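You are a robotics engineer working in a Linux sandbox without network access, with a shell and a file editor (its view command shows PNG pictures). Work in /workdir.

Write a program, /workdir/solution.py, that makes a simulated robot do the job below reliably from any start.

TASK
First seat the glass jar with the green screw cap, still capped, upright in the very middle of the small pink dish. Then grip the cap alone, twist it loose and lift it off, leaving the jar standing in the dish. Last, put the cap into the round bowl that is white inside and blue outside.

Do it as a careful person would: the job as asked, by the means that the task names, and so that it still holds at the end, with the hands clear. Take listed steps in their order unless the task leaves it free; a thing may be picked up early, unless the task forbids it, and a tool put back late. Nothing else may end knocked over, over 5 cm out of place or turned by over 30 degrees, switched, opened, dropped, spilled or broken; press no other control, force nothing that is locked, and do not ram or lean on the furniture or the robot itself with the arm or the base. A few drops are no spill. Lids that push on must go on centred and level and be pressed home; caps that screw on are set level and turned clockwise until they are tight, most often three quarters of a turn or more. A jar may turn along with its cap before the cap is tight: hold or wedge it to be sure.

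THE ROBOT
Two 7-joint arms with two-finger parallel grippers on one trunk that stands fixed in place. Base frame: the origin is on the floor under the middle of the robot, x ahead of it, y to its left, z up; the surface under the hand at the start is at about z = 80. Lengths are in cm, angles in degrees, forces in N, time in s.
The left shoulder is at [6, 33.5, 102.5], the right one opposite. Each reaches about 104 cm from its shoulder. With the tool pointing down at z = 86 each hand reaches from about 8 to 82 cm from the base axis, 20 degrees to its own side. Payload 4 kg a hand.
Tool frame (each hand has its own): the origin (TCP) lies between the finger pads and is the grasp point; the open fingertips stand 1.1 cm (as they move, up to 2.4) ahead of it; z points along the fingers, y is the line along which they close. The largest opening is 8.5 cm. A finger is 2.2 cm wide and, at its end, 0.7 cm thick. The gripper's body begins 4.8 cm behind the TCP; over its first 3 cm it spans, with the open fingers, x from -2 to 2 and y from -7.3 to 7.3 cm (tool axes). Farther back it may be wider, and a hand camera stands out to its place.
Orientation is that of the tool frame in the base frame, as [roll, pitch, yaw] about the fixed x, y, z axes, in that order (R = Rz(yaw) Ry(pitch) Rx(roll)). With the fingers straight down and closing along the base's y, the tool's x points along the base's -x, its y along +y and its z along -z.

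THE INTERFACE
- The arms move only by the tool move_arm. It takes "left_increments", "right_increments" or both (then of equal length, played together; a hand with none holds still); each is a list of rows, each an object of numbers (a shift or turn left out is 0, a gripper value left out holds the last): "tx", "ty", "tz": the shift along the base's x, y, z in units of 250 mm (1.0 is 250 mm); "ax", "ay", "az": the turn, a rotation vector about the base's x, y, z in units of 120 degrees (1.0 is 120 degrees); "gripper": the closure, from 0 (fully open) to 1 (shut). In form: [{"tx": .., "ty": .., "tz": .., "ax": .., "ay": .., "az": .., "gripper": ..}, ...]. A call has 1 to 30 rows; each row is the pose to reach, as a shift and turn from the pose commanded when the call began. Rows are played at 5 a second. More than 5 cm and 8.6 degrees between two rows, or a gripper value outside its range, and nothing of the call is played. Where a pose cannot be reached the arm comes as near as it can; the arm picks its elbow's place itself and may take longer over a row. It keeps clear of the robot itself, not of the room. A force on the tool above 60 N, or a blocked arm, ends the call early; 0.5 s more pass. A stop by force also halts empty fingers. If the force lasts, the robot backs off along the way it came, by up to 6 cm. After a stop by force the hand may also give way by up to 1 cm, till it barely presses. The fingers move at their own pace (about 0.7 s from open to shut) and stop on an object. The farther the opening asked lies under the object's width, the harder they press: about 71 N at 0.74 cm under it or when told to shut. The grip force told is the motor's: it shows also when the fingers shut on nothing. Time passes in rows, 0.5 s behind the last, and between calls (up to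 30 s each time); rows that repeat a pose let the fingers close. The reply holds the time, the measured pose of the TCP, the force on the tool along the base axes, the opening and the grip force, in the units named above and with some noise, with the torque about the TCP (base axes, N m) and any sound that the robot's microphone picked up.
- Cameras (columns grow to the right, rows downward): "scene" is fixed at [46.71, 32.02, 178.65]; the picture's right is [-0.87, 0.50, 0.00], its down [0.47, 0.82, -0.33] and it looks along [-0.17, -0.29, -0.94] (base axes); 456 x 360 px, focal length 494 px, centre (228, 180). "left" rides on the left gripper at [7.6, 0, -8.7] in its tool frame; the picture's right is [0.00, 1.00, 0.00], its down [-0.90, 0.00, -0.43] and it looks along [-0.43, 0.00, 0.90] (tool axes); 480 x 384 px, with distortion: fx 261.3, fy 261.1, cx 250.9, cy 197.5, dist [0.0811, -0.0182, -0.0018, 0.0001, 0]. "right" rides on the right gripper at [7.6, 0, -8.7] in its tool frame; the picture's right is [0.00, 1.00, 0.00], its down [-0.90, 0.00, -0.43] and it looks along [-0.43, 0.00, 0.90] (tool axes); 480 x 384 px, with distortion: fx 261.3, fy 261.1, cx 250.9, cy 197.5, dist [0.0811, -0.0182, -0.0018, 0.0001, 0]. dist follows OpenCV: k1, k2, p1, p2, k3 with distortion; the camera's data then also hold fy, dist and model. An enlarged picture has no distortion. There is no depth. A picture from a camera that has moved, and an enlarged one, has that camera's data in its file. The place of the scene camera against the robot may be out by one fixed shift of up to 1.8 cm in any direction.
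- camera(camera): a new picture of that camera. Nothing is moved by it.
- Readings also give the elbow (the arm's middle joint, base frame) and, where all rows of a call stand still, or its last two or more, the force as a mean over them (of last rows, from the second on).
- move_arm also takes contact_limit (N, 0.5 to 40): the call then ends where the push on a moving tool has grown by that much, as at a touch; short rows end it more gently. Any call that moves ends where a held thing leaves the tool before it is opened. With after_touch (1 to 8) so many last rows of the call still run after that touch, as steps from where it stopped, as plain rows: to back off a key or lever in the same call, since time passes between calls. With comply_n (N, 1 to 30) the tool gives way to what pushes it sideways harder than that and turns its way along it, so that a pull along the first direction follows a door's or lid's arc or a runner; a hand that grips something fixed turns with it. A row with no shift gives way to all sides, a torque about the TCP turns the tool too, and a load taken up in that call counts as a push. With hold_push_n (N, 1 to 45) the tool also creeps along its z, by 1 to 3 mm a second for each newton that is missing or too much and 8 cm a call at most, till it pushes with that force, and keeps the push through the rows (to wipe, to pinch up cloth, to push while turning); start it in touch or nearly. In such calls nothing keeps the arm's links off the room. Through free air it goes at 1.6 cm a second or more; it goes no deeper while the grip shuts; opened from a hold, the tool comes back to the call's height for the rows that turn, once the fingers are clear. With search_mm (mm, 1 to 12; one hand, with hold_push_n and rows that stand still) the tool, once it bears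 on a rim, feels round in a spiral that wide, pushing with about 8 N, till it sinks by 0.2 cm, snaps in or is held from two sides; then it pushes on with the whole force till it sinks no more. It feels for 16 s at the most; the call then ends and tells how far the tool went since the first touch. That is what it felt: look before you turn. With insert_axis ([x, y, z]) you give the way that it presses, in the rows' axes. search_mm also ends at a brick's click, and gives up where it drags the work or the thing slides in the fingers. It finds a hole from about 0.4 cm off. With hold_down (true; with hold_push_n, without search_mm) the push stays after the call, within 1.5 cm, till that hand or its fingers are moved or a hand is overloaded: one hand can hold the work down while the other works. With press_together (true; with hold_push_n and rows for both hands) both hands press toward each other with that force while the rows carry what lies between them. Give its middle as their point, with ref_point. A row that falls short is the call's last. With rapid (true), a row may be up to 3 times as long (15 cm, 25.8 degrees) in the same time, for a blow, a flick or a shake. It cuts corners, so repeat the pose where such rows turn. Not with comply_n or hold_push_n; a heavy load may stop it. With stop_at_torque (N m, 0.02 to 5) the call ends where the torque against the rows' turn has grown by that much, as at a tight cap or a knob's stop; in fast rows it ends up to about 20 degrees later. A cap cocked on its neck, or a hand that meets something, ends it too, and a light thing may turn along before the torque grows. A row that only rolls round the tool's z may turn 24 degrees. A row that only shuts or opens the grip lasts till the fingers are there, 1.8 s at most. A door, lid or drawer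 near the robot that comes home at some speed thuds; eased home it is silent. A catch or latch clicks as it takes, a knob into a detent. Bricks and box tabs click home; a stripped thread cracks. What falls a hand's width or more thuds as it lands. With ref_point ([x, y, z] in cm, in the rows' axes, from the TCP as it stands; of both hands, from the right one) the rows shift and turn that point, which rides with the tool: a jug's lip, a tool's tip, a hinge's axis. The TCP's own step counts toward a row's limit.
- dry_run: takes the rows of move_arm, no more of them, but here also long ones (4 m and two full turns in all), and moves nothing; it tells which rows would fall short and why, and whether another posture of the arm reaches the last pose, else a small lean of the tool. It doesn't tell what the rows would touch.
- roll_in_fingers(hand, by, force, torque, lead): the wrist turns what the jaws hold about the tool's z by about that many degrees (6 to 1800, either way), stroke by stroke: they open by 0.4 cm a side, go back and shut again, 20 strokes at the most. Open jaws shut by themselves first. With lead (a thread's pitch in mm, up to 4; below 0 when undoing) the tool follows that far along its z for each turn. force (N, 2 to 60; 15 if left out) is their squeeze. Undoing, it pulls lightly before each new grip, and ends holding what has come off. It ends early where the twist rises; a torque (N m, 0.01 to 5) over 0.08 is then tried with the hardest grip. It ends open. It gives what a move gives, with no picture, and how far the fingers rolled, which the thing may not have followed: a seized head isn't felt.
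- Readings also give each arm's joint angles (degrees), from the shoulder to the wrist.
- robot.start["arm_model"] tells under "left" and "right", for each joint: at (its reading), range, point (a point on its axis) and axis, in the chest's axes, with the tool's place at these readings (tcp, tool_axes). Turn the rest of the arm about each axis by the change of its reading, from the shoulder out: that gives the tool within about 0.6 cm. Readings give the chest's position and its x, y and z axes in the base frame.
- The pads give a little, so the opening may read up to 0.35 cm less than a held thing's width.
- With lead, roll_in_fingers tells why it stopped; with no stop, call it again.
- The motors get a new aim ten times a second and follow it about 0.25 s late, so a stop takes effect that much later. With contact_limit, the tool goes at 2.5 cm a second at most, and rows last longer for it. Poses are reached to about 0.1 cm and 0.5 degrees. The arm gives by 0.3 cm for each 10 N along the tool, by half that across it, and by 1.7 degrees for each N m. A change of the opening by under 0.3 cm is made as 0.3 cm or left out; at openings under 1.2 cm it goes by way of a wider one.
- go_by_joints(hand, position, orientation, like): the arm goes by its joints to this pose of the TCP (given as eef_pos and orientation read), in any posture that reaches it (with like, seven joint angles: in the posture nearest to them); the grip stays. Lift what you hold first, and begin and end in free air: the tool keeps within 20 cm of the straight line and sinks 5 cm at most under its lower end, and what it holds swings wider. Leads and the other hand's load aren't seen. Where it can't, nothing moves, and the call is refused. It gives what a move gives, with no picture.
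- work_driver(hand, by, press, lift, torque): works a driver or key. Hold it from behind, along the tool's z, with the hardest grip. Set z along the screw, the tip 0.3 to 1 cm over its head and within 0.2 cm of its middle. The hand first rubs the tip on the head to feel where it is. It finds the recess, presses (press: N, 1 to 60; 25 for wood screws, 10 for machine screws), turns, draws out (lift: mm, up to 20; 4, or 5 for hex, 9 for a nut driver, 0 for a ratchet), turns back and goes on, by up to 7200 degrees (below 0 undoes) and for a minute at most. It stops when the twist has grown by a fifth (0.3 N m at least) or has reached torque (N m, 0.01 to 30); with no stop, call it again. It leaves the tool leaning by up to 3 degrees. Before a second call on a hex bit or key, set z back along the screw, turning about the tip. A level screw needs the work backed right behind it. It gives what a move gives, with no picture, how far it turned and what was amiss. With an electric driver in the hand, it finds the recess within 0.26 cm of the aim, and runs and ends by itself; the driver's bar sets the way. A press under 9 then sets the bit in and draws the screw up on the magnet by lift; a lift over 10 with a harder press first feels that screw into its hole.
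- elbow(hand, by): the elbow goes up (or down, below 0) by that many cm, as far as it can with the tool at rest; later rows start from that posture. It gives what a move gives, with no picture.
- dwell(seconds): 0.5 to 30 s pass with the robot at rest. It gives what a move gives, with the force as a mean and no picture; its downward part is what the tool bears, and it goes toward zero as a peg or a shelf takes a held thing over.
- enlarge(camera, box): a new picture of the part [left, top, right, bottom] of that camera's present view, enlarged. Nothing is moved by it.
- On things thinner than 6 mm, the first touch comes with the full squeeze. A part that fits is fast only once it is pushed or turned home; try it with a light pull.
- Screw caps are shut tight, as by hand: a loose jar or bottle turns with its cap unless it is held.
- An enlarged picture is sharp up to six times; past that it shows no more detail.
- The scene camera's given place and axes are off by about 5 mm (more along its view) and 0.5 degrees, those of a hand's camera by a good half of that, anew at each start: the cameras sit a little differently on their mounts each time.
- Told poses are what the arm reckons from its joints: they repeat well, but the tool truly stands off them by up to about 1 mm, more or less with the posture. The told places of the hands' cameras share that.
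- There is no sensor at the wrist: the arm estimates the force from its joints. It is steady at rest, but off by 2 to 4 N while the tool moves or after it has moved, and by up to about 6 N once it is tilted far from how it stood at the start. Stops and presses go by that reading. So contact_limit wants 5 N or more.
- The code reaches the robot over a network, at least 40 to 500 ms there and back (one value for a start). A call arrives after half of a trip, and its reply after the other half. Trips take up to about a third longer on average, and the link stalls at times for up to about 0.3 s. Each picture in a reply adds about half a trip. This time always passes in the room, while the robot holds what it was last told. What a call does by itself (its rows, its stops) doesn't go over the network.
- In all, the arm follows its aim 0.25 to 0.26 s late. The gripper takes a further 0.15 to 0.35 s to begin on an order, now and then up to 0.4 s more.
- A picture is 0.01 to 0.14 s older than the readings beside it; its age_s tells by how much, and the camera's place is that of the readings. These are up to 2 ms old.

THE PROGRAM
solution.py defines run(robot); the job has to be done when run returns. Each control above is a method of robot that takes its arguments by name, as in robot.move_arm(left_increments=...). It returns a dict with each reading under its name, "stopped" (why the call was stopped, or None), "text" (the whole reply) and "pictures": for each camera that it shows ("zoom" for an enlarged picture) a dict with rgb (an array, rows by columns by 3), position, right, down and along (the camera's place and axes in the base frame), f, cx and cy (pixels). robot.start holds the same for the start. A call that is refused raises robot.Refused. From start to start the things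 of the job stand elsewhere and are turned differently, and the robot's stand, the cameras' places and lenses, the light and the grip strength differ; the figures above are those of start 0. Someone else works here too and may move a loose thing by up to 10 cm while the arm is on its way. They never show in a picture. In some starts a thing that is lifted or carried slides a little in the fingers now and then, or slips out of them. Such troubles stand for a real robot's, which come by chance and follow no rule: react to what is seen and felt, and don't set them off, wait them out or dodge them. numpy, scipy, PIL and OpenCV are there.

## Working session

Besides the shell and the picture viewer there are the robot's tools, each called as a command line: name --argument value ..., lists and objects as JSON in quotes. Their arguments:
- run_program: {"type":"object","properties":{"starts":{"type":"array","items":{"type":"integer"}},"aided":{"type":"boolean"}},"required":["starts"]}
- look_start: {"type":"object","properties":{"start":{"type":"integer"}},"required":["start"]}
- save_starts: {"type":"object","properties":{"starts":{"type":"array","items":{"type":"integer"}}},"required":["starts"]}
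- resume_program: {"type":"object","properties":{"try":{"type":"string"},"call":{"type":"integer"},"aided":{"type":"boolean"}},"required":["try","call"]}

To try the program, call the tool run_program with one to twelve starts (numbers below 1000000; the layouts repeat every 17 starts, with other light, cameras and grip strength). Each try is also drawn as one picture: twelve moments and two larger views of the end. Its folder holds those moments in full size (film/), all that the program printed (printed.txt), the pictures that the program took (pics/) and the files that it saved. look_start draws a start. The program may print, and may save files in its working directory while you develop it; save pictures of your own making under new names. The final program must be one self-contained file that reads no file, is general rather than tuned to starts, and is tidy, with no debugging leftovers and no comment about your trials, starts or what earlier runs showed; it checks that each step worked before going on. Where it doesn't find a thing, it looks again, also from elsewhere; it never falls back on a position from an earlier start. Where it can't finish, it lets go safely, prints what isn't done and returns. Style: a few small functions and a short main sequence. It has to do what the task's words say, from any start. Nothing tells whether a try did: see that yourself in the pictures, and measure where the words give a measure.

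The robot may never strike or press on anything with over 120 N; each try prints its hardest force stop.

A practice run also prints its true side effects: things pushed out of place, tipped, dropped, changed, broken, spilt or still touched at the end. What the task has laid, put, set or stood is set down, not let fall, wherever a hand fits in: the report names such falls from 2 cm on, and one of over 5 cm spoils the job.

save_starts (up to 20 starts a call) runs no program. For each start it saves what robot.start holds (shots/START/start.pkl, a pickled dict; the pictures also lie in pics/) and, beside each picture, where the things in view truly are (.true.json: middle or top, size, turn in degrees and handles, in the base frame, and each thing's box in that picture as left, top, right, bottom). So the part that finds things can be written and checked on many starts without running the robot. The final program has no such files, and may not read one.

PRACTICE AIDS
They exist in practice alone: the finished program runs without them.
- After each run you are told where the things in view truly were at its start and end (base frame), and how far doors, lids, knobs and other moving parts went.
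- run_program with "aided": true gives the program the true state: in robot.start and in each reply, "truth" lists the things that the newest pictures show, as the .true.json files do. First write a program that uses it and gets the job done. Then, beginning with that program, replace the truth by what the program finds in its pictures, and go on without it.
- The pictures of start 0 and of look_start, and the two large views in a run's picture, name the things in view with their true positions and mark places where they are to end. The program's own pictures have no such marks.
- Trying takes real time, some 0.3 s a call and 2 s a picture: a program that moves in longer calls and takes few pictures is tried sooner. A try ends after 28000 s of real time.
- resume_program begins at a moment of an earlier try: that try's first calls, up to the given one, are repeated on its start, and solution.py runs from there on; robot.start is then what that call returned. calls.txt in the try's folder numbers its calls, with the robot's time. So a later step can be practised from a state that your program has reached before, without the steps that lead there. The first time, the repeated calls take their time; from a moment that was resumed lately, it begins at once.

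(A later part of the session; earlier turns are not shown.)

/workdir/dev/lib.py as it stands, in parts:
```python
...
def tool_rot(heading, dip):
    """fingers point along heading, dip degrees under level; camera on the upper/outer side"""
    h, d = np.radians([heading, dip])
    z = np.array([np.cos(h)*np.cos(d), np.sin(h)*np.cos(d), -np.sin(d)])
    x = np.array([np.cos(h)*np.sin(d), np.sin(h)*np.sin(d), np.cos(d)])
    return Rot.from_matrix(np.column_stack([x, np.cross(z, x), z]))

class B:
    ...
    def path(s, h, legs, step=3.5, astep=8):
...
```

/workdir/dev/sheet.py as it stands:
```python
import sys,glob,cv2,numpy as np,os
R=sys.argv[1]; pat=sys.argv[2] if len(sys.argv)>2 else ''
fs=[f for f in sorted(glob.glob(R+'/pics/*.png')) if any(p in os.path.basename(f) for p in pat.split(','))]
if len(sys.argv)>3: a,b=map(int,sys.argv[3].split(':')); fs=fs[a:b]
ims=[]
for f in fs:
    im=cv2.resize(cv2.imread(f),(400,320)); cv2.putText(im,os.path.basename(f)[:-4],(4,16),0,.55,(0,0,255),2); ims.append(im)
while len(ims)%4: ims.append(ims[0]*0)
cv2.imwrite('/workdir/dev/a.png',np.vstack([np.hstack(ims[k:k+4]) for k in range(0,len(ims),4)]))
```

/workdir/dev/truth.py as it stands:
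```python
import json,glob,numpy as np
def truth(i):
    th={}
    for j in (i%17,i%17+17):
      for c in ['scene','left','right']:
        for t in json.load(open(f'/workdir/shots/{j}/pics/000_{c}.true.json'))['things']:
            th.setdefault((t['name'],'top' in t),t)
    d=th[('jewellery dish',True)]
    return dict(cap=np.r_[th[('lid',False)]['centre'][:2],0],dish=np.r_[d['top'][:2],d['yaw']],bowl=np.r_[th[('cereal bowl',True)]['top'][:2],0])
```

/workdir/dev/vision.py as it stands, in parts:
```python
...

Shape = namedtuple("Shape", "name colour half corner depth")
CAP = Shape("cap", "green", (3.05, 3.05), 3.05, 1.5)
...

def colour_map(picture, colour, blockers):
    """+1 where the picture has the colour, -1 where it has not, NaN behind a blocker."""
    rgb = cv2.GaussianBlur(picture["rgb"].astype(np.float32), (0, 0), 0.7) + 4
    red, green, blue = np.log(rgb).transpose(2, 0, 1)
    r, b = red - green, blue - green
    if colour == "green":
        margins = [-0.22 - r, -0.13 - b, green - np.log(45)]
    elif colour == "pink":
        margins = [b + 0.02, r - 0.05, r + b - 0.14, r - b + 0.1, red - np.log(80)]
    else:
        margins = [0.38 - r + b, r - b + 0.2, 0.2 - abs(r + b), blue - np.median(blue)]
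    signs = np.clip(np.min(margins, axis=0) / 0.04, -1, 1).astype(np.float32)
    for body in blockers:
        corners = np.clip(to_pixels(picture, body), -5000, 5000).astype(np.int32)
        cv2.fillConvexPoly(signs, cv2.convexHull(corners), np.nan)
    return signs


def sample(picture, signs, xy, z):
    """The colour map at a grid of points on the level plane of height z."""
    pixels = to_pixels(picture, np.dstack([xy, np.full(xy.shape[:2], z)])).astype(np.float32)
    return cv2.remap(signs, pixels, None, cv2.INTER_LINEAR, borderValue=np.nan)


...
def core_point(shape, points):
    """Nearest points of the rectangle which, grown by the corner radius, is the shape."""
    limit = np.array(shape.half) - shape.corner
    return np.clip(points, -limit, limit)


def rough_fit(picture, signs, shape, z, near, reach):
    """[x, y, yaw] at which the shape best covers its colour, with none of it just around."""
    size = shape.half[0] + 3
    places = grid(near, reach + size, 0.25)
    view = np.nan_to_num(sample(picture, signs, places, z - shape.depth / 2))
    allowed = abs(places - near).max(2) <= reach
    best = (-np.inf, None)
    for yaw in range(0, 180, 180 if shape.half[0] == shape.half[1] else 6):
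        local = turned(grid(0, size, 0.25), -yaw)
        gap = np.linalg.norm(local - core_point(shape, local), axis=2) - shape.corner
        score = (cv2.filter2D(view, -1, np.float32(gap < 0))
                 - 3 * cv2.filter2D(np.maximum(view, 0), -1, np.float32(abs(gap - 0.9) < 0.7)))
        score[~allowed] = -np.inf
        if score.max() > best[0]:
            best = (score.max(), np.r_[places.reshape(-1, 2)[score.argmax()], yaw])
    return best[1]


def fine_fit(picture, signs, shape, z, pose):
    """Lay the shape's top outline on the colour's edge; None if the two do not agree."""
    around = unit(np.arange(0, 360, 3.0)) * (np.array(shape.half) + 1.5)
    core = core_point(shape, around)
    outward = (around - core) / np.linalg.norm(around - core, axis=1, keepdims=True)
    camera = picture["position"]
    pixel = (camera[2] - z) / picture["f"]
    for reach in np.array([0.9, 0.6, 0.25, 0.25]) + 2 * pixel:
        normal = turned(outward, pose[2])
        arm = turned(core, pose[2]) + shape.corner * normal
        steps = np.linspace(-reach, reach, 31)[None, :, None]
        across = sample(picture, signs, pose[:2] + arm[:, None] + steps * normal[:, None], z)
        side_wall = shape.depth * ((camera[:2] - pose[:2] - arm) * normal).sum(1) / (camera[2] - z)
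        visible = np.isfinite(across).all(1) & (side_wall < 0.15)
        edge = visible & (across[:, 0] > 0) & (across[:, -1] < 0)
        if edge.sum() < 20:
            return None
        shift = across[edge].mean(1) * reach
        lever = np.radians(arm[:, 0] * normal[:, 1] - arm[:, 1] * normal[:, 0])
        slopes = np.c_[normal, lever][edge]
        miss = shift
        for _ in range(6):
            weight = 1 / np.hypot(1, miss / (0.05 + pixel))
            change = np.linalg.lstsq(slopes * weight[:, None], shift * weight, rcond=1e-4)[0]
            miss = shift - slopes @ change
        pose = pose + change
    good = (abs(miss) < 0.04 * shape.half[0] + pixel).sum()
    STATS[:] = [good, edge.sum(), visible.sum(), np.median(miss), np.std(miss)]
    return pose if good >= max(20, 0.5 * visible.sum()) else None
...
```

```bash
cd /workdir; python3 - <<'E'
import pickle,numpy as np,sys
sys.path.insert(0,'dev'); from truth import truth
np.set_printoptions(precision=1,suppress=True,linewidth=200)
s=pickle.load(open('shots/0/start.pkl','rb'))
print(s['arm_model']['left']['range']); print(s.keys()); print({k:v for k,v in s['pictures']['left'].items() if k!='rgb'})
for i in range(17):
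    s=pickle.load(open(f'shots/{i}/start.pkl','rb')); T=truth(i)
    print(i,s['left_eef_pos'],s['left_joint angles'][6],s['right_eef_pos'],s['right_joint angles'][6],T['cap'][:2],T['dish'],T['bowl'][:2],np.array(s['pictures']['scene']['position']))
E
ls runs; cat runs/005_start4/calls.txt | cut -c1-150 | head -60; ls runs/005_start4/pics
```

```text
[[-175.0, 175.0], [-126.0, 126.0], [-175.0, 175.0], [2.0, 145.0], [-175.0, 175.0], [-117.0, 117.0], [-175.0, 175.0]]
dict_keys(['stopped', 'text', 't', 'left_eef_pos', 'left_orientation', 'left_force', 'left_torque', 'left_width', 'left_grip_force', 'left_joint angles', 'left_elbow', 'right_eef_pos', 'right_orientation', 'right_force', 'right_torque', 'right_width', 'right_grip_force', 'right_joint angles', 'right_elbow', 'chest position', 'chest axes', 'pictures', 'arm_model'])
{'position': array([ 38.7,  50.8, 115.7]), 'right': array([0., 1., 0.]), 'down': array([ 0.9, -0. ,  0.4]), 'along': array([ 0.4,  0. , -0.9]), 'f': 261.3, 'cx': 250.9, 'cy': 197.5, 'fy': 261.1, 'dist': array([ 0.1, -0. , -0. ,  0. ,  0. ]), 'model': 'radial', 'age_s': 0.072}
0 [46.33, 50.8, 107.05] -146.6 [37.61, 0.97, 105.43] 133.6 [30.1 22.6] [60.3 15.  35. ] [36.3  5.8] [ 46.7  32.  178.7]
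1 [47.25, 26.86, 110.06] 149.2 [42.32, -17.94, 108.55] 143.3 [34.4  5.2] [53.   4.7 82. ] [ 49.7 -13.5] [  9.8  -4.9 171.4]
2 [40.76, 21.19, 112.48] 153.8 [44.73, -10.61, 112.89] 144.3 [39.6  5.2] [ 44.1  21.9 -17. ] [ 60.6 -12.2] [ 50.1  -5.2 176.7]
3 [43.97, 31.89, 111.46] 167.6 [37.05, -6.66, 114.48] 139.8 [44.8 13.7] [  26.2   22.1 -172. ] [ 50.4 -10. ] [ 37.1   6.1 177.9]
4 [43.4, 15.19, 105.72] 148.3 [40.9, -20.91, 108.52] 139.6 [43.8 -2.3] [ 48.9  14.4 105. ] [ 36.7 -17.8] [ 33.3 -10.5 170.5]
5 [38.03, 25.85, 114.62] 167.0 [43.81, -14.0, 110.85] 144.3 [47.9  7.2] [53.6 19.2 86. ] [36.7 -7.9] [ 14.6  14.2 169.4]
6 [45.51, 29.75, 107.55] 136.8 [45.13, -8.56, 106.04] 141.6 [35.8  6.8] [  64.7   27.  -143. ] [53.3 -8.2] [ 59.5  12.3 175.6]
7 [45.52, 6.65, 110.17] 141.4 [33.18, -17.56, 107.01] 150.7 [ 25.7 -12.1] [ 38.8  16.9 -47. ] [ 45.6 -11. ] [  9.3  16.4 172.8]
8 [42.6, 17.29, 113.3] 146.9 [33.14, -17.76, 109.25] 150.9 [25.5 -3.8] [39.2 14.8 30. ] [ 48.9 -14.2] [ 41.    3.2 176.5]
9 [47.04, 27.19, 105.37] 165.6 [42.33, -17.94, 113.72] 148.7 [49.5  2.2] [ 54.1  21.3 -90. ] [ 45.4 -15.4] [ 16.6   1.9 168.6]
10 [42.84, 16.69, 107.63] 142.8 [43.61, -14.6, 114.18] 145.4 [49.2  0.2] [ 32.8  21.  -94. ] [ 57.4 -15.3] [ 47.5 -14.2 176.8]
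11 [43.01, 33.33, 109.82] 141.7 [45.43, -6.89, 110.3] 142.5 [53.2  5.8] [ 44.   19.6 -10. ] [34.4  1.8] [ 12.6   2.6 168.6]
12 [47.57, 40.84, 105.32] -160.8 [44.87, -9.57, 106.09] 141.1 [29.7  8.8] [ 49.5  28.3 -85. ] [45.  -0.8] [ 19.2  12.4 172.3]
13 [44.1, 12.93, 109.45] 143.0 [39.17, -24.14, 114.63] 134.4 [30.8 -6.6] [  56.1    9.8 -160. ] [48.7 -6.8] [  4.6  -3.8 170.1]
14 [43.8, 14.05, 107.82] 142.6 [41.62, -19.66, 108.18] 143.0 [31.1 -1.3] [ 53.4   4.3 -78. ] [ 61.5 -14.5] [ 41.5  -4.8 178.6]
15 [41.23, 20.35, 115.05] 156.5 [42.61, -17.29, 107.37] 144.4 [45.3  0.3] [48.6 21.  53. ] [ 41.9 -16.7] [ 34.6  -8.7 171.2]
16 [43.87, 13.96, 108.04] 141.2 [39.3, -23.74, 115.04] 142.4 [ 31.  -10.1] [38.7 12.9 -6. ] [59.3 -7.5] [  8.6 -13.6 170.3]
002_start13
003_start4
004_start4
005_start4
006_start4
007_start4
008_start4
1 3.4 s move_arm
2 6.4 s move_arm
3 6.6 s camera
4 8.2 s move_arm
5 8.4 s camera
6 10.5 s move_arm
7 10.7 s camera
8 12.3 s move_arm
9 14.8 s move_arm
10 15.0 s camera
11 15.3 s camera
12 18.1 s move_arm
13 18.3 s camera
14 19.7 s move_arm
15 21.2 s move_arm
16 21.4 s camera
17 21.7 s camera
18 24.5 s move_arm
19 25.9 s move_arm
20 26.1 s camera
21 29.9 s move_arm
22 30.1 s camera
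23 32.4 s move_arm
24 32.6 s camera
25 32.9 s dry_run
26 33.1 s dry_run
27 33.3 s dry_run
28 33.5 s dry_run
29 33.8 s dry_run
30 34.0 s dry_run
31 34.1 s dry_run
32 34.4 s dry_run
33 34.6 s dry_run
34 34.8 s dry_run
35 35.0 s dry_run
36 35.2 s dry_run
37 35.4 s dry_run
38 35.6 s dry_run
39 35.8 s dry_run
40 36.0 s dry_run
41 36.2 s dry_run
42 36.4 s dry_run
43 41.8 s move_arm
44 42.0 s camera
45 42.4 s camera
46 42.7 s camera
000_left.json
000_left.png
000_right.json
000_right.png
000_scene.json
000_scene.png
004_right.json
004_right.png
006_right.json
006_right.png
008_right.json
008_right.png
012_right.json
012_right.png
013_scene.json
013_scene.png
015_right.json
015_right.png
019_right.json
019_right.png
020_scene.json
020_scene.png
023_left.json
023_left.png
026_left.json
026_left.png
028_scene.json
028_scene.png
049_left.json
049_left.png
050_right.json
050_right.png
051_scene.json
051_scene.png
```

```bash
cd /workdir; python3 dev/sheet.py runs/005_start4 "" 3:15; sed -i 's/blue - np.median(blue)\]/blue - np.median(blue) - 0.2]/' dev/vision.py; grep -n "median(blue)" dev/vision.py
```

```text
48:        margins = [0.38 - r + b, r - b + 0.2, 0.2 - abs(r + b), blue - np.median(blue) - 0.2]
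```

View /workdir/dev/a.png

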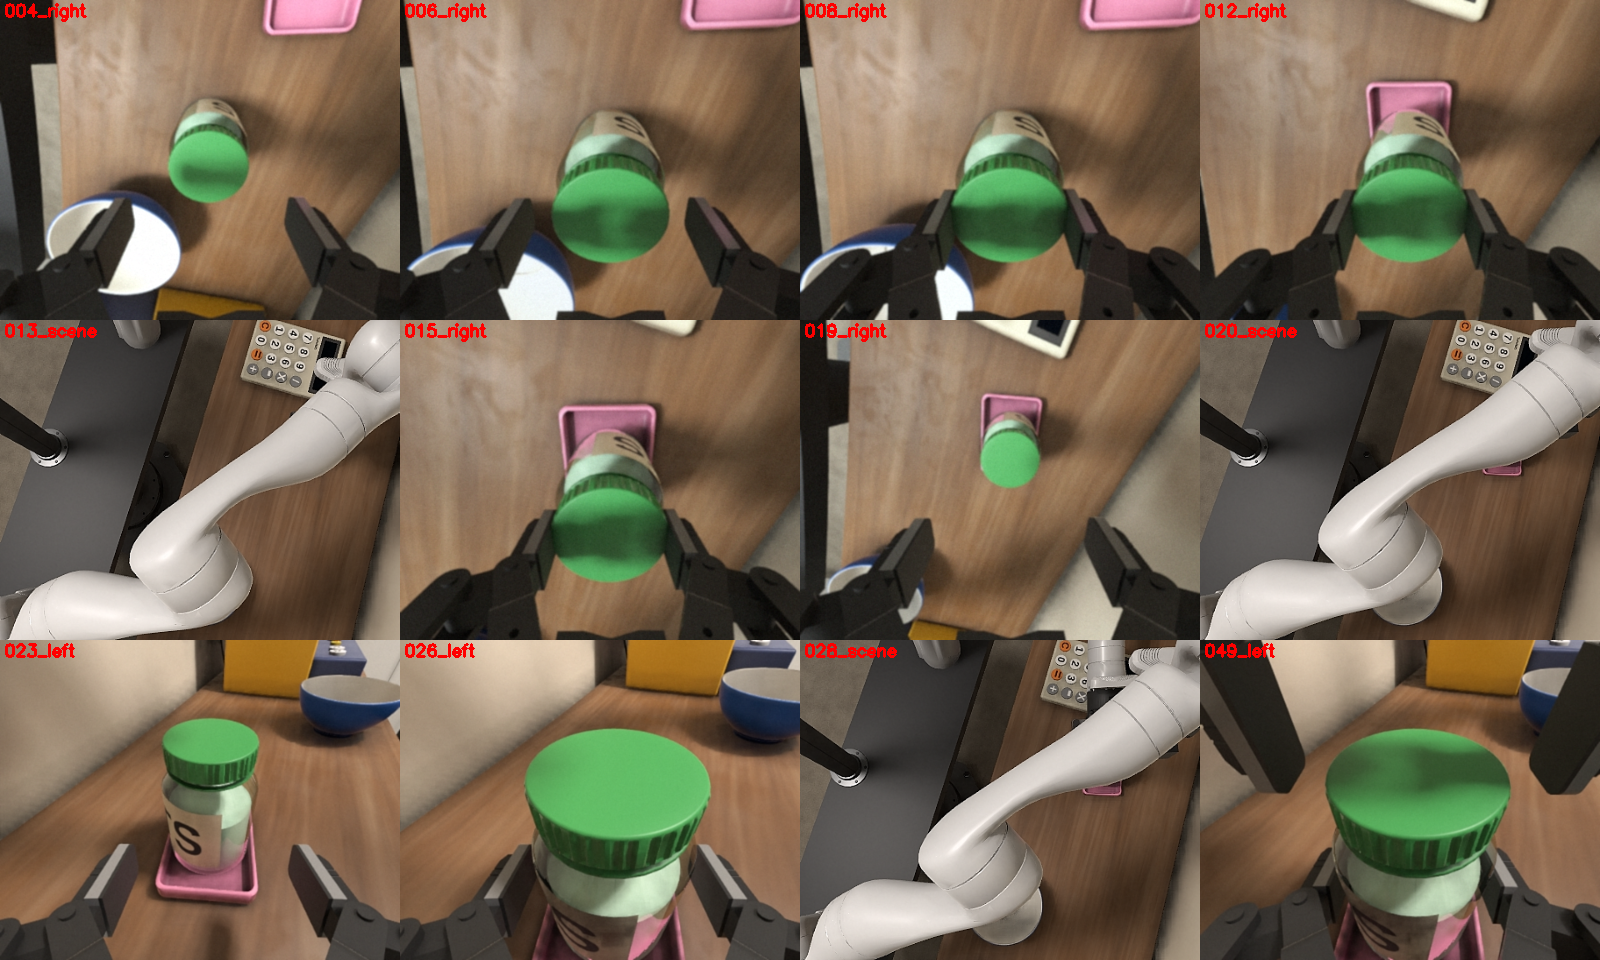

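```bash
cd /workdir; cat > dev/main.py <<'E'
"""Seat the capped jar in the pink dish, twist its cap off and put the cap into the bowl.

Lengths are in cm and angles in degrees, in the base frame. A hand's pose is
(x, y, z, heading, dip): the fingers point along the heading, dip degrees under level.
With the fingers straight down, the hand's camera is on the side of the heading.
"""
from collections import namedtuple

import cv2
import numpy as np
from numpy.linalg import norm
from scipy.spatial.transform import Rotation

# A thing's top is a rounded rectangle: half sizes and corner radius. Depth is its side wall's.
Shape = namedtuple("Shape", "name colour half corner depth")
CAP = Shape("cap", "green", (3.05, 3.05), 3.05, 1.5)
DISH = Shape("dish", "pink", (5.5, 4.0), 0.9, 1.0)
BOWL = Shape("bowl", "white", (7.4, 7.4), 7.4, 0.0)

JAR_TOP, SEATED_TOP, DISH_RIM, BOWL_RIM = 91.1, 91.5, 81.8, 86.8
CAP_ON_TABLE, CAP_IN_BOWL = 81.5, 82.5
HOVER, TRAVEL = 97.0, 112.0         # heights of the TCP just over the jar and well over it
HOLD_HEIGHT, HOLD_DIP = 85.8, 20.0  # how the second hand takes the jar's body
WRIST = 31.0                        # from the TCP back to the middle of the wrist
INWARD = -175.0                     # heading with the camera toward the robot, off the wall
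LOOKOUTS = [(30, 5), (42, -5), (42, 20), (24, -8), (24, 22)]


class Setback(Exception):
    """A step did not work out."""


# ---------------------------------------------------------------- geometry

def unit(angle):
    """The level unit vector (or one row for each) at an angle."""
    return np.stack([np.cos(np.radians(angle)), np.sin(np.radians(angle))], -1)


def bearing(vector):
    return np.degrees(np.arctan2(vector[..., 1], vector[..., 0]))


def wrapped(angle, period=360):
    return (angle + period / 2) % period - period / 2


def turned(points, angle):
    return points @ np.array([unit(angle), unit(angle + 90)])


def tool_rotation(pose):
    return Rotation.from_euler("xyz", [180, pose[4] - 90, pose[3]], degrees=True)


def along_fingers(pose, length):
    return pose + np.r_[tool_rotation(pose).apply([0, 0, length]), 0, 0]


def path(start, goals, step):
    """Poses at most step apart that lead through the goals, the wrist going straight."""
    wrists = [along_fingers(np.array(pose, float), -WRIST) for pose in (start, *goals)]
    poses = []
    for a, b in zip(wrists, wrists[1:]):
        length = norm((b - a)[:3]) + WRIST * np.radians(norm((b - a)[3:]))
        poses += list(np.linspace(a, b, int(length / step) + 2)[1:])
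    return [along_fingers(pose, WRIST) for pose in poses]


# ---------------------------------------------------------------- seeing

def to_pixels(picture, points):
    """Column and row at which the picture shows these points."""
    rays = points - picture["position"]
    depth = np.maximum(rays @ picture["along"], 0.1)
    x, y = rays @ picture["right"] / depth, rays @ picture["down"] / depth
    k1, k2, p1, p2, k3 = picture.get("dist", np.zeros(5))
    r2 = np.minimum(x * x + y * y, 2.0)
    scale = 1 + r2 * (k1 + r2 * (k2 + r2 * k3))
    u = x * scale + 2 * p1 * x * y + p2 * (r2 + 2 * x * x)
    v = y * scale + 2 * p2 * x * y + p1 * (r2 + 2 * y * y)
    return np.stack([picture["cx"] + picture["f"] * u,
                     picture["cy"] + picture.get("fy", picture["f"]) * v], -1)


def colour_map(picture, colour, blockers):
    """+1 where the picture has the colour, -1 where it has not, NaN behind a blocker."""
    rgb = cv2.GaussianBlur(picture["rgb"].astype(np.float32), (0, 0), 0.7) + 4
    red, green, blue = np.log(rgb).transpose(2, 0, 1)
    r, b = red - green, blue - green
    if colour == "green":
        margins = [-0.22 - r, -0.13 - b, green - np.log(45)]
    elif colour == "pink":
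        margins = [b + 0.02, r - 0.05, r + b - 0.14, r - b + 0.1, red - np.log(80)]
    else:
        margins = [0.38 - r + b, r - b + 0.2, 0.2 - abs(r + b), blue - np.median(blue) - 0.2]
    signs = np.clip(np.min(margins, axis=0) / 0.04, -1, 1).astype(np.float32)
    for body in blockers:
        corners = np.clip(to_pixels(picture, body), -5000, 5000).astype(np.int32)
        cv2.fillConvexPoly(signs, cv2.convexHull(corners), np.nan)
    return signs


def sample(picture, signs, xy, z):
    """The colour map at a grid of points on the level plane of height z."""
    pixels = to_pixels(picture, np.dstack([xy, np.full(xy.shape[:2], z)])).astype(np.float32)
    return cv2.remap(signs, pixels, None, cv2.INTER_LINEAR, borderValue=np.nan)


def grid(centre, half, step=0.25):
    ticks = np.arange(-round(half / step), round(half / step) + 1) * step
    return np.dstack(np.meshgrid(ticks, ticks)) + centre


def core_point(shape, points):
    """Nearest points of the rectangle which, grown by the corner radius, is the shape."""
    limit = np.array(shape.half) - shape.corner
    return np.clip(points, -limit, limit)


def rough_fit(picture, signs, shape, z, near, reach):
    """[x, y, yaw] at which the shape best covers its colour, with none of it just around."""
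    size = shape.half[0] + 3
    places = grid(near, reach + size)
    view = np.nan_to_num(sample(picture, signs, places, z - shape.depth / 2))
    best_score, best = -np.inf, None
    for yaw in range(0, 180, 180 if shape.half[0] == shape.half[1] else 6):
        local = turned(grid(0, size), -yaw)
        gap = norm(local - core_point(shape, local), axis=2) - shape.corner
        score = (cv2.filter2D(view, -1, np.float32(gap < 0))
                 - 3 * cv2.filter2D(np.maximum(view, 0), -1, np.float32(abs(gap - 0.9) < 0.7)))
        score[abs(places - near).max(2) > reach] = -np.inf
        if score.max() > best_score:
            best_score, best = score.max(), np.r_[places.reshape(-1, 2)[score.argmax()], yaw]
    return best


def fine_fit(picture, signs, shape, z, place):
    """Lay the shape's top outline on the colour's edge; None if the two do not agree."""
    around = unit(np.arange(0, 360, 3.0)) * (np.array(shape.half) + 1.5)
    core = core_point(shape, around)
    outward = (around - core) / norm(around - core, axis=1, keepdims=True)
    camera, height = picture["position"][:2], picture["position"][2] - z
    pixel = height / picture["f"]
    for reach in np.array([0.9, 0.6, 0.25, 0.25]) + 2 * pixel:
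        normal = turned(outward, place[2])
        arm = turned(core, place[2]) + shape.corner * normal
        steps = np.linspace(-reach, reach, 31)[None, :, None]
        across = sample(picture, signs, place[:2] + arm[:, None] + steps * normal[:, None], z)
        side_wall = shape.depth * ((camera - place[:2] - arm) * normal).sum(1) / height
        visible = np.isfinite(across).all(1) & (side_wall < 0.2)
        edge = visible & (across[:, 0] > 0) & (across[:, -1] < 0)
        if edge.sum() < 20:
            return None
        miss = shift = across[edge].mean(1) * reach
        lever = np.radians(arm[:, 0] * normal[:, 1] - arm[:, 1] * normal[:, 0])
        slopes = np.c_[normal, lever][edge]
        for _ in range(6):
            weight = 1 / np.hypot(1, miss / (0.05 + pixel))
            change = np.linalg.lstsq(slopes * weight[:, None], shift * weight, rcond=1e-4)[0]
            miss = shift - slopes @ change
        place = place + change
    agreeing = (abs(miss) < 0.04 * shape.half[0] + pixel).sum()
    return place if agreeing >= max(20, 0.6 * visible.sum()) else None


def find(picture, shape, z, near=(45, 5), reach=32, jar=None):
    """[x, y, yaw] of the shape whose top is at height z, or None. A jar may hide a part."""
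    blockers = list(picture.get("blockers", []))
    if jar is not None:
        ring = jar[:2] + 3.8 * unit(np.arange(0, 360, 15))
        blockers.append(np.array([(*xy, jar[2] - down) for xy in ring for down in (0, 11.2)]))
    signs = colour_map(picture, shape.colour, blockers)
    place = rough_fit(picture, signs, shape, z, np.array(near[:2], float), reach)
    return fine_fit(picture, signs, shape, z, place)


def finger_bodies(width):
    """Convex bodies, as points in the tool frame, that block a hand camera's view."""
    w = width / 2
    outlines = [[(w - 0.15, 2.3), (w + 1.3, 2.3), (w - 0.15, -2.5), (w + 1.8, -2.5)],
                [(w - 0.4, -1.6), (w + 3.8, -1.6), (1.0, -6.0), (7.5, -7.0)],
                [(0, -4.4), (3, -4.4), (0, -8), (3, -8)]]
    return [[(x, side * y, z) for y, z in outline for x in (-half, half)]
            for outline, half in zip(outlines, (1.4, 2.1, 2.1)) for side in (-1, 1)]


# ---------------------------------------------------------------- a hand

class Hand:
    """One arm with its gripper and camera. Both hands share one dict of latest readings."""

    def __init__(self, robot, name, readings):
        self.robot, self.name, self.readings = robot, name, readings
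        self.side = 1 if name == "left" else -1
        self.shoulder = np.array([6, 33.5 * self.side])
        self.mount_error = np.zeros(6)   # of the camera: shift, and turn in radians; tool axes
        self.closure = 0.0

    def read(self, key):
        return np.array(self.readings[f"{self.name}_{key}"])

    def rotation(self):
        return Rotation.from_euler("xyz", self.read("orientation"), degrees=True)

    def pose(self):
        """The measured pose, its heading wound up as far as the wrist is."""
        position, (x, y, z) = self.read("eef_pos"), self.rotation().as_matrix().T
        wound = bearing(position[:2] - self.shoulder) - self.side * self.read("joint angles")[6]
        heading = wound + wrapped(bearing(y) + 90 - wound)
        return np.r_[position, heading, np.degrees(np.arctan2(-z[2], x[2]))]

    def play(self, rows, **stops):
        """Play rows of shift and rotation vector; True if they ran to their end."""
        rows = [dict(zip(("tx", "ty", "tz", "ax", "ay", "az"), row))
                for row in (np.array(rows) / [25, 25, 25, 120, 120, 120]).tolist()]
        self.readings.update(self.robot.move_arm(**{f"{self.name}_increments": rows}, **stops))
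        return not self.readings["stopped"]

    def follow(self, poses, **stops):
        for first in range(0, len(poses), 20):
            position, undo = self.read("eef_pos"), self.rotation().inv()
            rows = [np.r_[pose[:3] - position, (tool_rotation(pose) * undo).as_rotvec(degrees=True)]
                    for pose in poses[first:first + 20]]
            if not self.play(rows, **stops):
                return False
        return True

    def move(self, *goals, step=4.0, **stops):
        """Go through the goals in free air."""
        if not self.follow(path(self.pose(), goals, step), **stops):
            raise Setback(f"the {self.name} hand was stopped: {self.readings['stopped']}")
        if norm(self.read("eef_pos") - goals[-1][:3]) > 1.5:
            raise Setback(f"the {self.name} hand fell short of its goal")

    def rise_to(self, z, **options):
        pose = self.pose()
        self.move((*pose[:2], z, *pose[3:]), **options)

    def lower_to(self, z):
        """Go down gently to this height or to a touch; tell the height reached."""
        pose = self.pose()
        self.follow(path(pose, [(*pose[:2], z, *pose[3:])], 0.4), contact_limit=7)
        return self.pose()[2]

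    def nudge(self, up, turn, rows, **stops):
        """Shift up and turn about the vertical from the commanded pose, whatever the load."""
        return self.play(np.linspace(0, [0, 0, up, 0, 0, turn], rows + 1)[1:], **stops)

    def grip(self, closure):
        self.closure = closure
        self.readings.update(self.robot.move_arm(**{f"{self.name}_increments": [{"gripper": closure}]}))

    def holds(self, low=5.5, high=6.6):
        """Whether the fingers are shut on something of a width in this range: by default, the cap."""
        return self.closure == 1 and low < self.read("width") < high

    def look(self):
        """A picture of this hand's camera, with its mount corrected and the fingers marked."""
        picture = dict(self.robot.camera(camera=self.name)["pictures"][self.name])
        shift, turn = self.rotation().apply(self.mount_error.reshape(2, 3))
        picture["position"] = picture["position"] + shift
        for axis in ("right", "down", "along"):
            picture[axis] = Rotation.from_rotvec(turn).apply(np.array(picture[axis]))
        picture["blockers"] = [self.read("eef_pos") + self.rotation().apply(body)
                               for body in finger_bodies(float(self.read("width")))]
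        return picture

    def tucked(self, azimuth):
        return (*self.shoulder + 20 * unit(azimuth), 116, azimuth, 90)

    def stow(self):
        """Draw back from the table and tuck the arm in on its own side."""
        x, y, z, heading, dip = self.pose()
        back = (min(x, 25), y, max(z, TRAVEL), heading, dip)
        self.move(back, self.tucked(25 if self.side > 0 else -12))

    def unstow(self):
        """Swing the tucked arm to where it has a free way over the table."""
        azimuth = 25 if self.side > 0 else 55
        self.move(self.tucked(azimuth))
        return azimuth

    def swing(self, pose, joints):
        """Go by the joints, into the posture nearest to the given one."""
        self.readings.update(self.robot.go_by_joints(
            hand=self.name, position=[float(value) for value in pose[:3]], like=joints,
            orientation=tool_rotation(pose).as_euler("xyz", degrees=True).tolist()))


# ---------------------------------------------------------------- finding things

def search(hand, shape, z):
    """Where a thing is: seen from here, else by the scene camera, else from the lookouts."""
    place = find(hand.look(), shape, z)
    if place is None:
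        place = find(hand.robot.camera(camera="scene")["pictures"]["scene"], shape, z)
    for lookout in LOOKOUTS:
        if place is None:
            hand.rise_to(TRAVEL)
            hand.move((*lookout, TRAVEL, INWARD, 90))
            place = find(hand.look(), shape, z)
    if place is None:
        raise Setback(f"the {shape.name} is not to be seen")
    return place


def spot(hand, shape, z, near, reach=12, jar=None):
    """Where a thing that should be in the hand's view is now."""
    place = find(hand.look(), shape, z, near, reach, jar)
    if place is None:
        raise Setback(f"the {shape.name} is no longer where it was")
    return place


def calibrate(hand, cap, z):
    """Find how the hand's camera sits on its mount, from several views of the cap."""
    slopes, seen = [], []
    hand.mount_error = np.zeros(6)
    for up, aside, heading in ((8, 0, INWARD), (8, 7, -90), (0, 7, -90), (0, 7, INWARD), (0, 0, INWARD)):
        hand.move((cap[0], cap[1] + aside, HOVER + up, heading, 90))
        picture, axes = hand.look(), hand.rotation().as_matrix()
        place = find(picture, CAP, z, cap, 3)
        if place is None:
            raise Setback("the cap is no longer where it was")
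        ray = np.r_[place[:2], z] - picture["position"]
        on_plane = np.c_[np.eye(2), -ray[:2] / ray[2]]
        slopes.append(np.c_[np.eye(2), -on_plane @ axes, -on_plane @ np.cross(axes.T, ray).T])
        seen.append(place[:2])
    slopes, seen = np.vstack(slopes), np.concatenate(seen)
    prior = np.diag([0, 0, 0.1, 0.1, 0.1, 6, 6, 6])
    fit = np.linalg.lstsq(np.r_[slopes, prior], np.r_[seen, np.zeros(8)], rcond=None)[0]
    if abs(slopes @ fit - seen).max() > 0.25:
        raise Setback("the jar moved while it was measured")
    hand.mount_error = fit[2:]


# ---------------------------------------------------------------- the steps

def grip_cap(hand, cap, z):
    """Come down on the cap whose top is at height z, and shut the fingers on it."""
    heading = hand.pose()[3]
    for height in (z + 6, z + 0.3):
        hand.move((*cap[:2], height, heading, 90), contact_limit=10)
        aim, cap = cap, spot(hand, CAP, z, cap)
    if norm(cap[:2] - aim[:2]) > 0.5:
        raise Setback("the cap is not between the fingers")
    hand.grip(1)
    if not hand.holds():
        raise Setback("the fingers missed the cap")


def carry(hand, goal, heading, bowl):
    """Carry the jar low over the table, round the bowl."""
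    start = hand.pose()
    way = np.linspace(start, (*goal[:2], JAR_TOP + 3.6, heading, 90), 25)[1:]
    offsets = way[:-1, :2] - bowl[:2]
    way[:-1, :2] = bowl[:2] + offsets * np.maximum(1, 13 / norm(offsets, axis=1, keepdims=True))
    hand.move(*way)


def jar_off_centre(hand, top, dish):
    """The cap's place and the way from it to the middle of the dish, from one picture."""
    picture = hand.look()
    cap = find(picture, CAP, top, hand.pose(), 3)
    dish = None if cap is None else find(picture, DISH, DISH_RIM, dish, 12, np.r_[cap[:2], top])
    if dish is None:
        raise Setback("the jar and the dish are not both in view")
    return cap[:2], dish[:2] - cap[:2]


def set_jar_in_dish(hand, dish):
    """Centre the held jar over the dish and lower it onto the dish's floor."""
    for _ in range(6):
        pose = hand.pose()
        _, way = jar_off_centre(hand, pose[2] - 0.3, dish)
        if norm(way) < 0.08:
            if hand.lower_to(SEATED_TOP - 1) < SEATED_TOP + 1:
                return
            way = np.zeros(2)
        hand.move(pose + np.r_[way, 0, 0, 0], step=1)
    raise Setback("the jar does not go into the dish")


def seat_jar(hand):
    """Stand the jar in the middle of the dish and tell where that is."""
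    hand.move((*LOOKOUTS[0], TRAVEL, INWARD, 90))
    dish, bowl = search(hand, DISH, DISH_RIM), search(hand, BOWL, BOWL_RIM)
    cap = search(hand, CAP, JAR_TOP)
    hand.move((*cap[:2], HOVER + 8, INWARD, 90))
    cap = spot(hand, CAP, JAR_TOP, cap)
    if not hand.mount_error.any():
        calibrate(hand, cap, JAR_TOP)
    grip_cap(hand, cap, JAR_TOP)
    hand.rise_to(JAR_TOP + 3.6, step=1)
    lengthwise = np.clip(wrapped(dish[2] + 127, 180) - 127, INWARD, -80)
    carry(hand, dish, lengthwise, bowl)
    set_jar_in_dish(hand, dish)
    hand.grip(0)
    hand.rise_to(HOVER)
    jar, way = jar_off_centre(hand, SEATED_TOP, dish)
    if norm(way) > 0.4:
        raise Setback("the jar is not in the middle of the dish")
    return jar, bowl


def share_work(hands, jar, bowl):
    """The hand that twists, the hand that holds and its heading, with the most room for both."""
    def room(choice):
        twister, holder, heading = choice
        wrists = jar - np.outer([29.6, 37.1], unit(heading)) - holder.shoulder
        palm = jar - np.outer(np.arange(0, 13, 2), unit(heading))
        middle, span = (10, 40) if holder.side > 0 else (50, 25)
        return min(66 - norm(jar - twister.shoulder),
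                   (135 - abs(wrapped(heading + 180 - bearing(jar - twister.shoulder)))) / 3,
                   (span - abs(bearing(wrists) - middle).max()) / 3,
                   norm(wrists, axis=1).min() - 27,
                   norm(palm - bowl[:2], axis=1).min() - 13.5)
    left, right = hands
    return max([(left, right, heading) for heading in range(0, 90, 2)]
               + [(right, left, heading) for heading in range(-104, -20, 2)], key=room)


def side_poses(jar, heading):
    """Poses for the holding hand: high up, just before the jar and round its body."""
    around = along_fingers(np.array([*jar, HOLD_HEIGHT, heading, HOLD_DIP]), -0.5)
    before = along_fingers(around, -8)
    return before + [0, 0, 14, 0, 0], before, around


def level_wrist(hand):
    """Tip the tucked hand up over its wrist, so that it can come at the jar from the side."""
    azimuth = hand.unstow()
    hand.swing((*hand.shoulder + 42 * unit(azimuth), 134, azimuth, 0),
               [-hand.side * azimuth, -25, 0, 125, 0, -20, 0])


def hold_jar(hand, jar, heading):
    """Take the seated jar by its body."""
    high, before, around = side_poses(jar, heading)
    level_wrist(hand)
    hand.move(high)
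    hand.move(before, step=2)
    if norm(spot(hand, CAP, SEATED_TOP, jar)[:2] - jar) > 2:
        raise Setback("the jar is no longer where it was")
    hand.move(around, step=1, contact_limit=10)
    hand.grip(1)
    if not hand.holds(6.5, 7.6):
        raise Setback("the fingers missed the jar")


def release_jar(hand, jar, heading):
    """Let go of the jar's body and go back the way the hand came."""
    high, before, _ = side_poses(jar, heading)
    hand.grip(0)
    hand.move(before, step=1)
    hand.move(high)
    azimuth = 25 if hand.side > 0 else 55
    hand.move((*hand.shoulder + 42 * unit(azimuth), 134, azimuth, 0))
    hand.swing(hand.tucked(azimuth), [-hand.side * azimuth, -10, 0, 105, 0, 85, 0])
    hand.stow()


def unscrew(hand, jar, heading):
    """Turn the cap anticlockwise stroke by stroke, till a light pull lifts it off."""
    radial = bearing(jar - hand.shoulder)
    heading = radial + wrapped(heading + 180 - radial)
    hand.unstow()
    hand.move((*jar + 20 * -unit(radial), TRAVEL, heading, 90), (*jar, 103, heading, 90))
    hand.grip(0.1)
    hand.move((*jar, SEATED_TOP + 0.5, heading, 90), step=1, contact_limit=10)
    hand.nudge(0, -36, 4)
    for stroke in range(10):
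        hand.grip(1)
        if not hand.holds():
            raise Setback("the fingers missed the cap")
        hand.nudge(0.05, 72, 9 if stroke else 16)
        height = hand.pose()[2]
        hand.nudge(0.6, 0, 3)
        if hand.pose()[2] - height > 0.4 and hand.nudge(3, 0, 8, contact_limit=10):
            return
        hand.nudge(-0.6, 0, 2)
        hand.grip(0.1)
        hand.nudge(0, -72, 5)
    raise Setback("the cap does not come off")


def put_cap_in_bowl(hand, bowl):
    """Lay the held cap on the bowl's floor."""
    radial = bearing(bowl[:2] - hand.shoulder)
    heading = radial + np.clip(wrapped(160 - radial), -165, 165)
    dip = 90 + np.clip(2 * (norm(bowl[:2] - hand.shoulder) - 62), 0, 25)
    for _ in range(3):
        hand.move((*bowl[:2], 96, heading, dip), step=3)
        aim, bowl = bowl, spot(hand, BOWL, BOWL_RIM, bowl)
        if norm(bowl[:2] - aim[:2]) < 0.4:
            break
    hand.move((*bowl[:2], BOWL_RIM + 3, heading, dip), step=2)
    hand.lower_to(CAP_IN_BOWL + 0.7)
    hand.grip(0.2)
    hand.rise_to(96, step=2)
    hand.grip(0)
    if norm(spot(hand, CAP, CAP_IN_BOWL, bowl)[:2] - bowl[:2]) > 4:
        raise Setback("the cap is not in the bowl")


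def run(robot):
    readings = dict(robot.start)
    left, right = hands = [Hand(robot, name, readings) for name in ("left", "right")]
    try:
        right.stow()
        left.stow()
        jar, bowl = seat_jar(left)
        left.stow()
        twister, holder, heading = share_work(hands, jar, bowl)
        hold_jar(holder, jar, heading)
        unscrew(twister, jar, heading)
        release_jar(holder, jar, heading)
        put_cap_in_bowl(twister, bowl)
        twister.stow()
        print("Done: the open jar stands in the dish and its cap lies in the bowl.")
    except (Setback, robot.Refused) as setback:
        print("Not done:", setback)
E
cat > dev/chk.py <<'E'
import sys; sys.path.insert(0,'/workdir/dev')
import numpy as np, main as M, lib
from truth import truth
for h,d in [(30,90),(-175,90),(40,20),(160,108)]:
    print(np.abs((M.tool_rotation([0,0,0,h,d])*lib.tool_rot(h,d).inv()).as_rotvec()).max(), M.bearing(lib.tool_rot(h,d).as_matrix()[:,1])+90)
hands=[M.Hand(None,n,{}) for n in ('left','right')]
for i in range(17):
    T=truth(i); t,h,hd=M.share_work(hands,T['dish'][:2],T['bowl'])
    print(i,h.name,hd,round(float(M.norm(T['dish'][:2]-t.shoulder))),round(float(M.wrapped(hd+180-M.bearing(T['dish'][:2]-t.shoulder)))))
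E
python3 dev/chk.py
```

```text
1.3667369385117453e-16 29.999999999999993
1.273354149037235e-16 185.0
2.2204460492503136e-16 40.0
7.632783294297952e-17 160.0
0 right 50 57 -111
1 left -104 61 37
2 right 68 40 -95
3 left -104 59 6
4 right 34 47 -122
5 right 50 50 -113
6 right 54 59 -120
7 left -104 60 19
8 left -104 59 21
9 right 52 50 -114
10 left -104 61 12
11 left -104 65 22
12 right 56 44 -117
13 left -104 66 35
14 left -104 61 37
15 right 60 44 -104
16 left -104 57 21
```

```bash
cd /workdir; cat > dev/chk.py <<'E'
import sys; sys.path.insert(0,'/workdir/dev')
import numpy as np, main as M, lib
from main import *
from truth import truth
np.set_printoptions(precision=0,suppress=True,linewidth=200)
left,right=hands=[M.Hand(None,n,{}) for n in ('left','right')]
for i in range(17):
    T=truth(i); jar=T['dish'][:2]; bowl=T['bowl']
    print('==',i,jar,bowl[:2],'reach L,R',round(norm(jar-left.shoulder)),round(norm(jar-right.shoulder)))
    for twister,holder,hs in ((left,right,range(10,91,20)),(right,left,range(-100,-39,20))):
        if norm(jar-twister.shoulder)>68: continue
        s=''
        for heading in hs:
            wrists = jar - np.outer([29.6, 37.1], unit(heading)) - holder.shoulder
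            palm = jar - np.outer(np.arange(0, 13, 2), unit(heading))
            s+=' | %d: j7 %d az %d..%d w %d b %d'%(heading,wrapped(heading + 180 - bearing(jar - twister.shoulder)),*bearing(wrists),norm(wrists,axis=1).min(),norm(palm - bowl[:2], axis=1).min())
        print('  ',holder.name[0],s)
E
python3 dev/chk.py
```

```text
== 0 [60. 15.] [36.  6.] reach L,R 57 73
   r  | 10: j7 -151 az 59..67 w 45 b 14 | 30: j7 -131 az 49..53 w 37 b 13 | 50: j7 -111 az 36..33 w 36 b 16 | 70: j7 -91 az 25..18 w 43 b 20 | 90: j7 -71 az 19..11 w 55 b 24
== 1 [53.  5.] [ 50. -14.] reach L,R 55 61
   r  | 10: j7 -138 az 61..71 w 33 b 17 | 30: j7 -118 az 47..52 w 24 b 14 | 50: j7 -98 az 29..22 w 25 b 10 | 70: j7 -78 az 15..5 w 34 b 6 | 90: j7 -58 az 10..1 w 47 b 7
   l  | -100: j7 40 az 0..8 w 52 b 18 | -80: j7 60 az 0..10 w 41 b 18 | -60: j7 80 az -5..6 w 28 b 18 | -40: j7 100 az -21..-14 w 19 b 18
== 2 [44. 22.] [ 61. -12.] reach L,R 40 67
   r  | 10: j7 -153 az 79..88 w 48 b 37 | 30: j7 -133 az 72..80 w 37 b 37 | 50: j7 -113 az 59..62 w 30 b 34 | 70: j7 -93 az 44..38 w 32 b 30 | 90: j7 -73 az 34..25 w 42 b 27
   l  | -100: j7 24 az 22..29 w 46 b 37 | -80: j7 44 az 28..38 w 37 b 37 | -60: j7 64 az 31..46 w 27 b 37 | -40: j7 84 az 25..51 w 15 b 37
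== 3 [26. 22.] [ 50. -10.] reach L,R 23 59
   r  | 10: j7 -140 az 100..108 w 51 b 40 | 30: j7 -120 az 97..107 w 38 b 40 | 50: j7 -100 az 87..97 w 27 b 39 | 70: j7 -80 az 70..70 w 22 b 35 | 90: j7 -60 az 52..42 w 27 b 31
   l  | -100: j7 9 az 35..43 w 30 b 40 | -80: j7 29 az 49..61 w 23 b 40 | -60: j7 49 az 69..85 w 15 b 40 | -40: j7 69 az 107..123 w 8 b 40
== 4 [49. 14.] [ 37. -18.] reach L,R 47 64
   r  | 10: j7 -146 az 72..81 w 41 b 30 | 30: j7 -126 az 62..69 w 31 b 26 | 50: j7 -106 az 46..45 w 27 b 23 | 70: j7 -86 az 31..23 w 32 b 22 | 90: j7 -66 az 23..14 w 44 b 23
   l  | -100: j7 31 az 11..19 w 49 b 34 | -80: j7 51 az 14..25 w 39 b 34 | -60: j7 71 az 13..28 w 27 b 34 | -40: j7 91 az 0..18 w 15 b 34
== 5 [54. 19.] [37. -8.] reach L,R 50 71
   r  | 10: j7 -153 az 68..76 w 47 b 25 | 30: j7 -133 az 59..65 w 37 b 22 | 50: j7 -113 az 46..45 w 33 b 20 | 70: j7 -93 az 33..27 w 39 b 20 | 90: j7 -73 az 25..18 w 50 b 22
== 6 [65. 27.] [53. -8.] reach L,R 59 84
   r  | 10: j7 -163 az 61..67 w 58 b 33 | 30: j7 -143 az 54..57 w 49 b 29 | 50: j7 -123 az 43..42 w 47 b 26 | 70: j7 -103 az 33..29 w 52 b 25 | 90: j7 -83 az 27..21 w 63 b 25
== 7 [39. 17.] [ 46. -11.] reach L,R 37 60
   r  | 10: j7 -143 az 85..94 w 44 b 28 | 30: j7 -123 az 78..88 w 31 b 27 | 50: j7 -103 az 63..67 w 23 b 23 | 70: j7 -83 az 44..37 w 25 b 19 | 90: j7 -63 az 32..22 w 35 b 17
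   l  | -100: j7 23 az 18..26 w 39 b 28 | -80: j7 43 az 24..37 w 30 b 28 | -60: j7 63 az 26..47 w 20 b 28 | -40: j7 83 az 13..58 w 8 b 28
== 8 [39. 15.] [ 49. -14.] reach L,R 38 59
   r  | 10: j7 -140 az 84..94 w 41 b 30 | 30: j7 -120 az 77..87 w 29 b 29 | 50: j7 -100 az 61..64 w 21 b 26 | 70: j7 -80 az 41..33 w 24 b 22 | 90: j7 -60 az 29..18 w 35 b 19
   l  | -100: j7 24 az 15..24 w 39 b 30 | -80: j7 44 az 20..33 w 29 b 30 | -60: j7 64 az 20..42 w 19 b 30 | -40: j7 84 az 1..47 w 7 b 30
== 9 [54. 21.] [ 45. -15.] reach L,R 50 73
   r  | 10: j7 -155 az 69..76 w 49 b 34 | 30: j7 -135 az 60..66 w 39 b 30 | 50: j7 -115 az 47..47 w 35 b 27 | 70: j7 -95 az 35..29 w 40 b 25 | 90: j7 -75 az 27..20 w 51 b 26
== 10 [33. 21.] [ 57. -15.] reach L,R 30 61
   r  | 10: j7 -144 az 92..101 w 49 b 43 | 30: j7 -124 az 88..98 w 36 b 43 | 50: j7 -104 az 76..83 w 26 b 42 | 70: j7 -84 az 57..54 w 24 b 38 | 90: j7 -64 az 42..32 w 31 b 34
   l  | -100: j7 16 az 27..35 w 36 b 43 | -80: j7 36 az 37..49 w 27 b 43 | -60: j7 56 az 47..67 w 17 b 43 | -40: j7 76 az 57..98 w 7 b 43
== 11 [44. 20.] [34.  2.] reach L,R 40 65
   r  | 10: j7 -149 az 79..88 w 46 b 15 | 30: j7 -129 az 72..80 w 35 b 11 | 50: j7 -109 az 58..60 w 28 b 8 | 70: j7 -89 az 42..35 w 31 b 8 | 90: j7 -69 az 31..22 w 41 b 11
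   l  | -100: j7 25 az 19..26 w 45 b 20 | -80: j7 45 az 24..35 w 36 b 20 | -60: j7 65 az 26..43 w 25 b 20 | -40: j7 85 az 18..46 w 13 b 20
== 12 [50. 28.] [45. -1.] reach L,R 44 76
   r  | 10: j7 -163 az 75..82 w 55 b 27 | 30: j7 -143 az 69..75 w 44 b 23 | 50: j7 -123 az 57..59 w 38 b 20 | 70: j7 -103 az 45..41 w 40 b 17 | 90: j7 -83 az 36..29 w 50 b 17
== 13 [56. 10.] [49. -7.] reach L,R 55 66
   r  | 10: j7 -144 az 61..69 w 39 b 15 | 30: j7 -124 az 49..54 w 30 b 11 | 50: j7 -104 az 33..29 w 30 b 7 | 70: j7 -84 az 21..12 w 38 b 6 | 90: j7 -64 az 15..7 w 50 b 8
   l  | -100: j7 39 az 5..12 w 55 b 18 | -80: j7 59 az 6..16 w 45 b 18 | -60: j7 79 az 3..14 w 32 b 18 | -40: j7 99 az -9..0 w 21 b 18
== 14 [53.  4.] [ 62. -14.] reach L,R 56 61
   r  | 10: j7 -138 az 60..70 w 33 b 20 | 30: j7 -118 az 46..51 w 24 b 20 | 50: j7 -98 az 28..21 w 25 b 18 | 70: j7 -78 az 14..4 w 34 b 14 | 90: j7 -58 az 9..0 w 47 b 10
   l  | -100: j7 41 az 0..7 w 52 b 20 | -80: j7 61 az 0..10 w 41 b 20 | -60: j7 81 az -6..5 w 28 b 20 | -40: j7 101 az -22..-15 w 19 b 20
== 15 [49. 21.] [ 42. -17.] reach L,R 44 69
   r  | 10: j7 -153 az 74..82 w 48 b 35 | 30: j7 -133 az 66..73 w 37 b 31 | 50: j7 -113 az 53..54 w 32 b 28 | 70: j7 -93 az 39..33 w 35 b 26 | 90: j7 -73 az 30..22 w 46 b 26
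== 16 [39. 13.] [59. -8.] reach L,R 39 57
   r  | 10: j7 -137 az 85..95 w 40 b 28 | 30: j7 -117 az 77..88 w 27 b 28 | 50: j7 -97 az 60..63 w 20 b 28 | 70: j7 -77 az 39..29 w 23 b 26 | 90: j7 -57 az 27..15 w 33 b 22
   l  | -100: j7 25 az 12..22 w 38 b 28 | -80: j7 45 az 17..31 w 28 b 28 | -60: j7 65 az 15..39 w 18 b 28 | -40: j7 85 az -8..37 w 5 b 28
```

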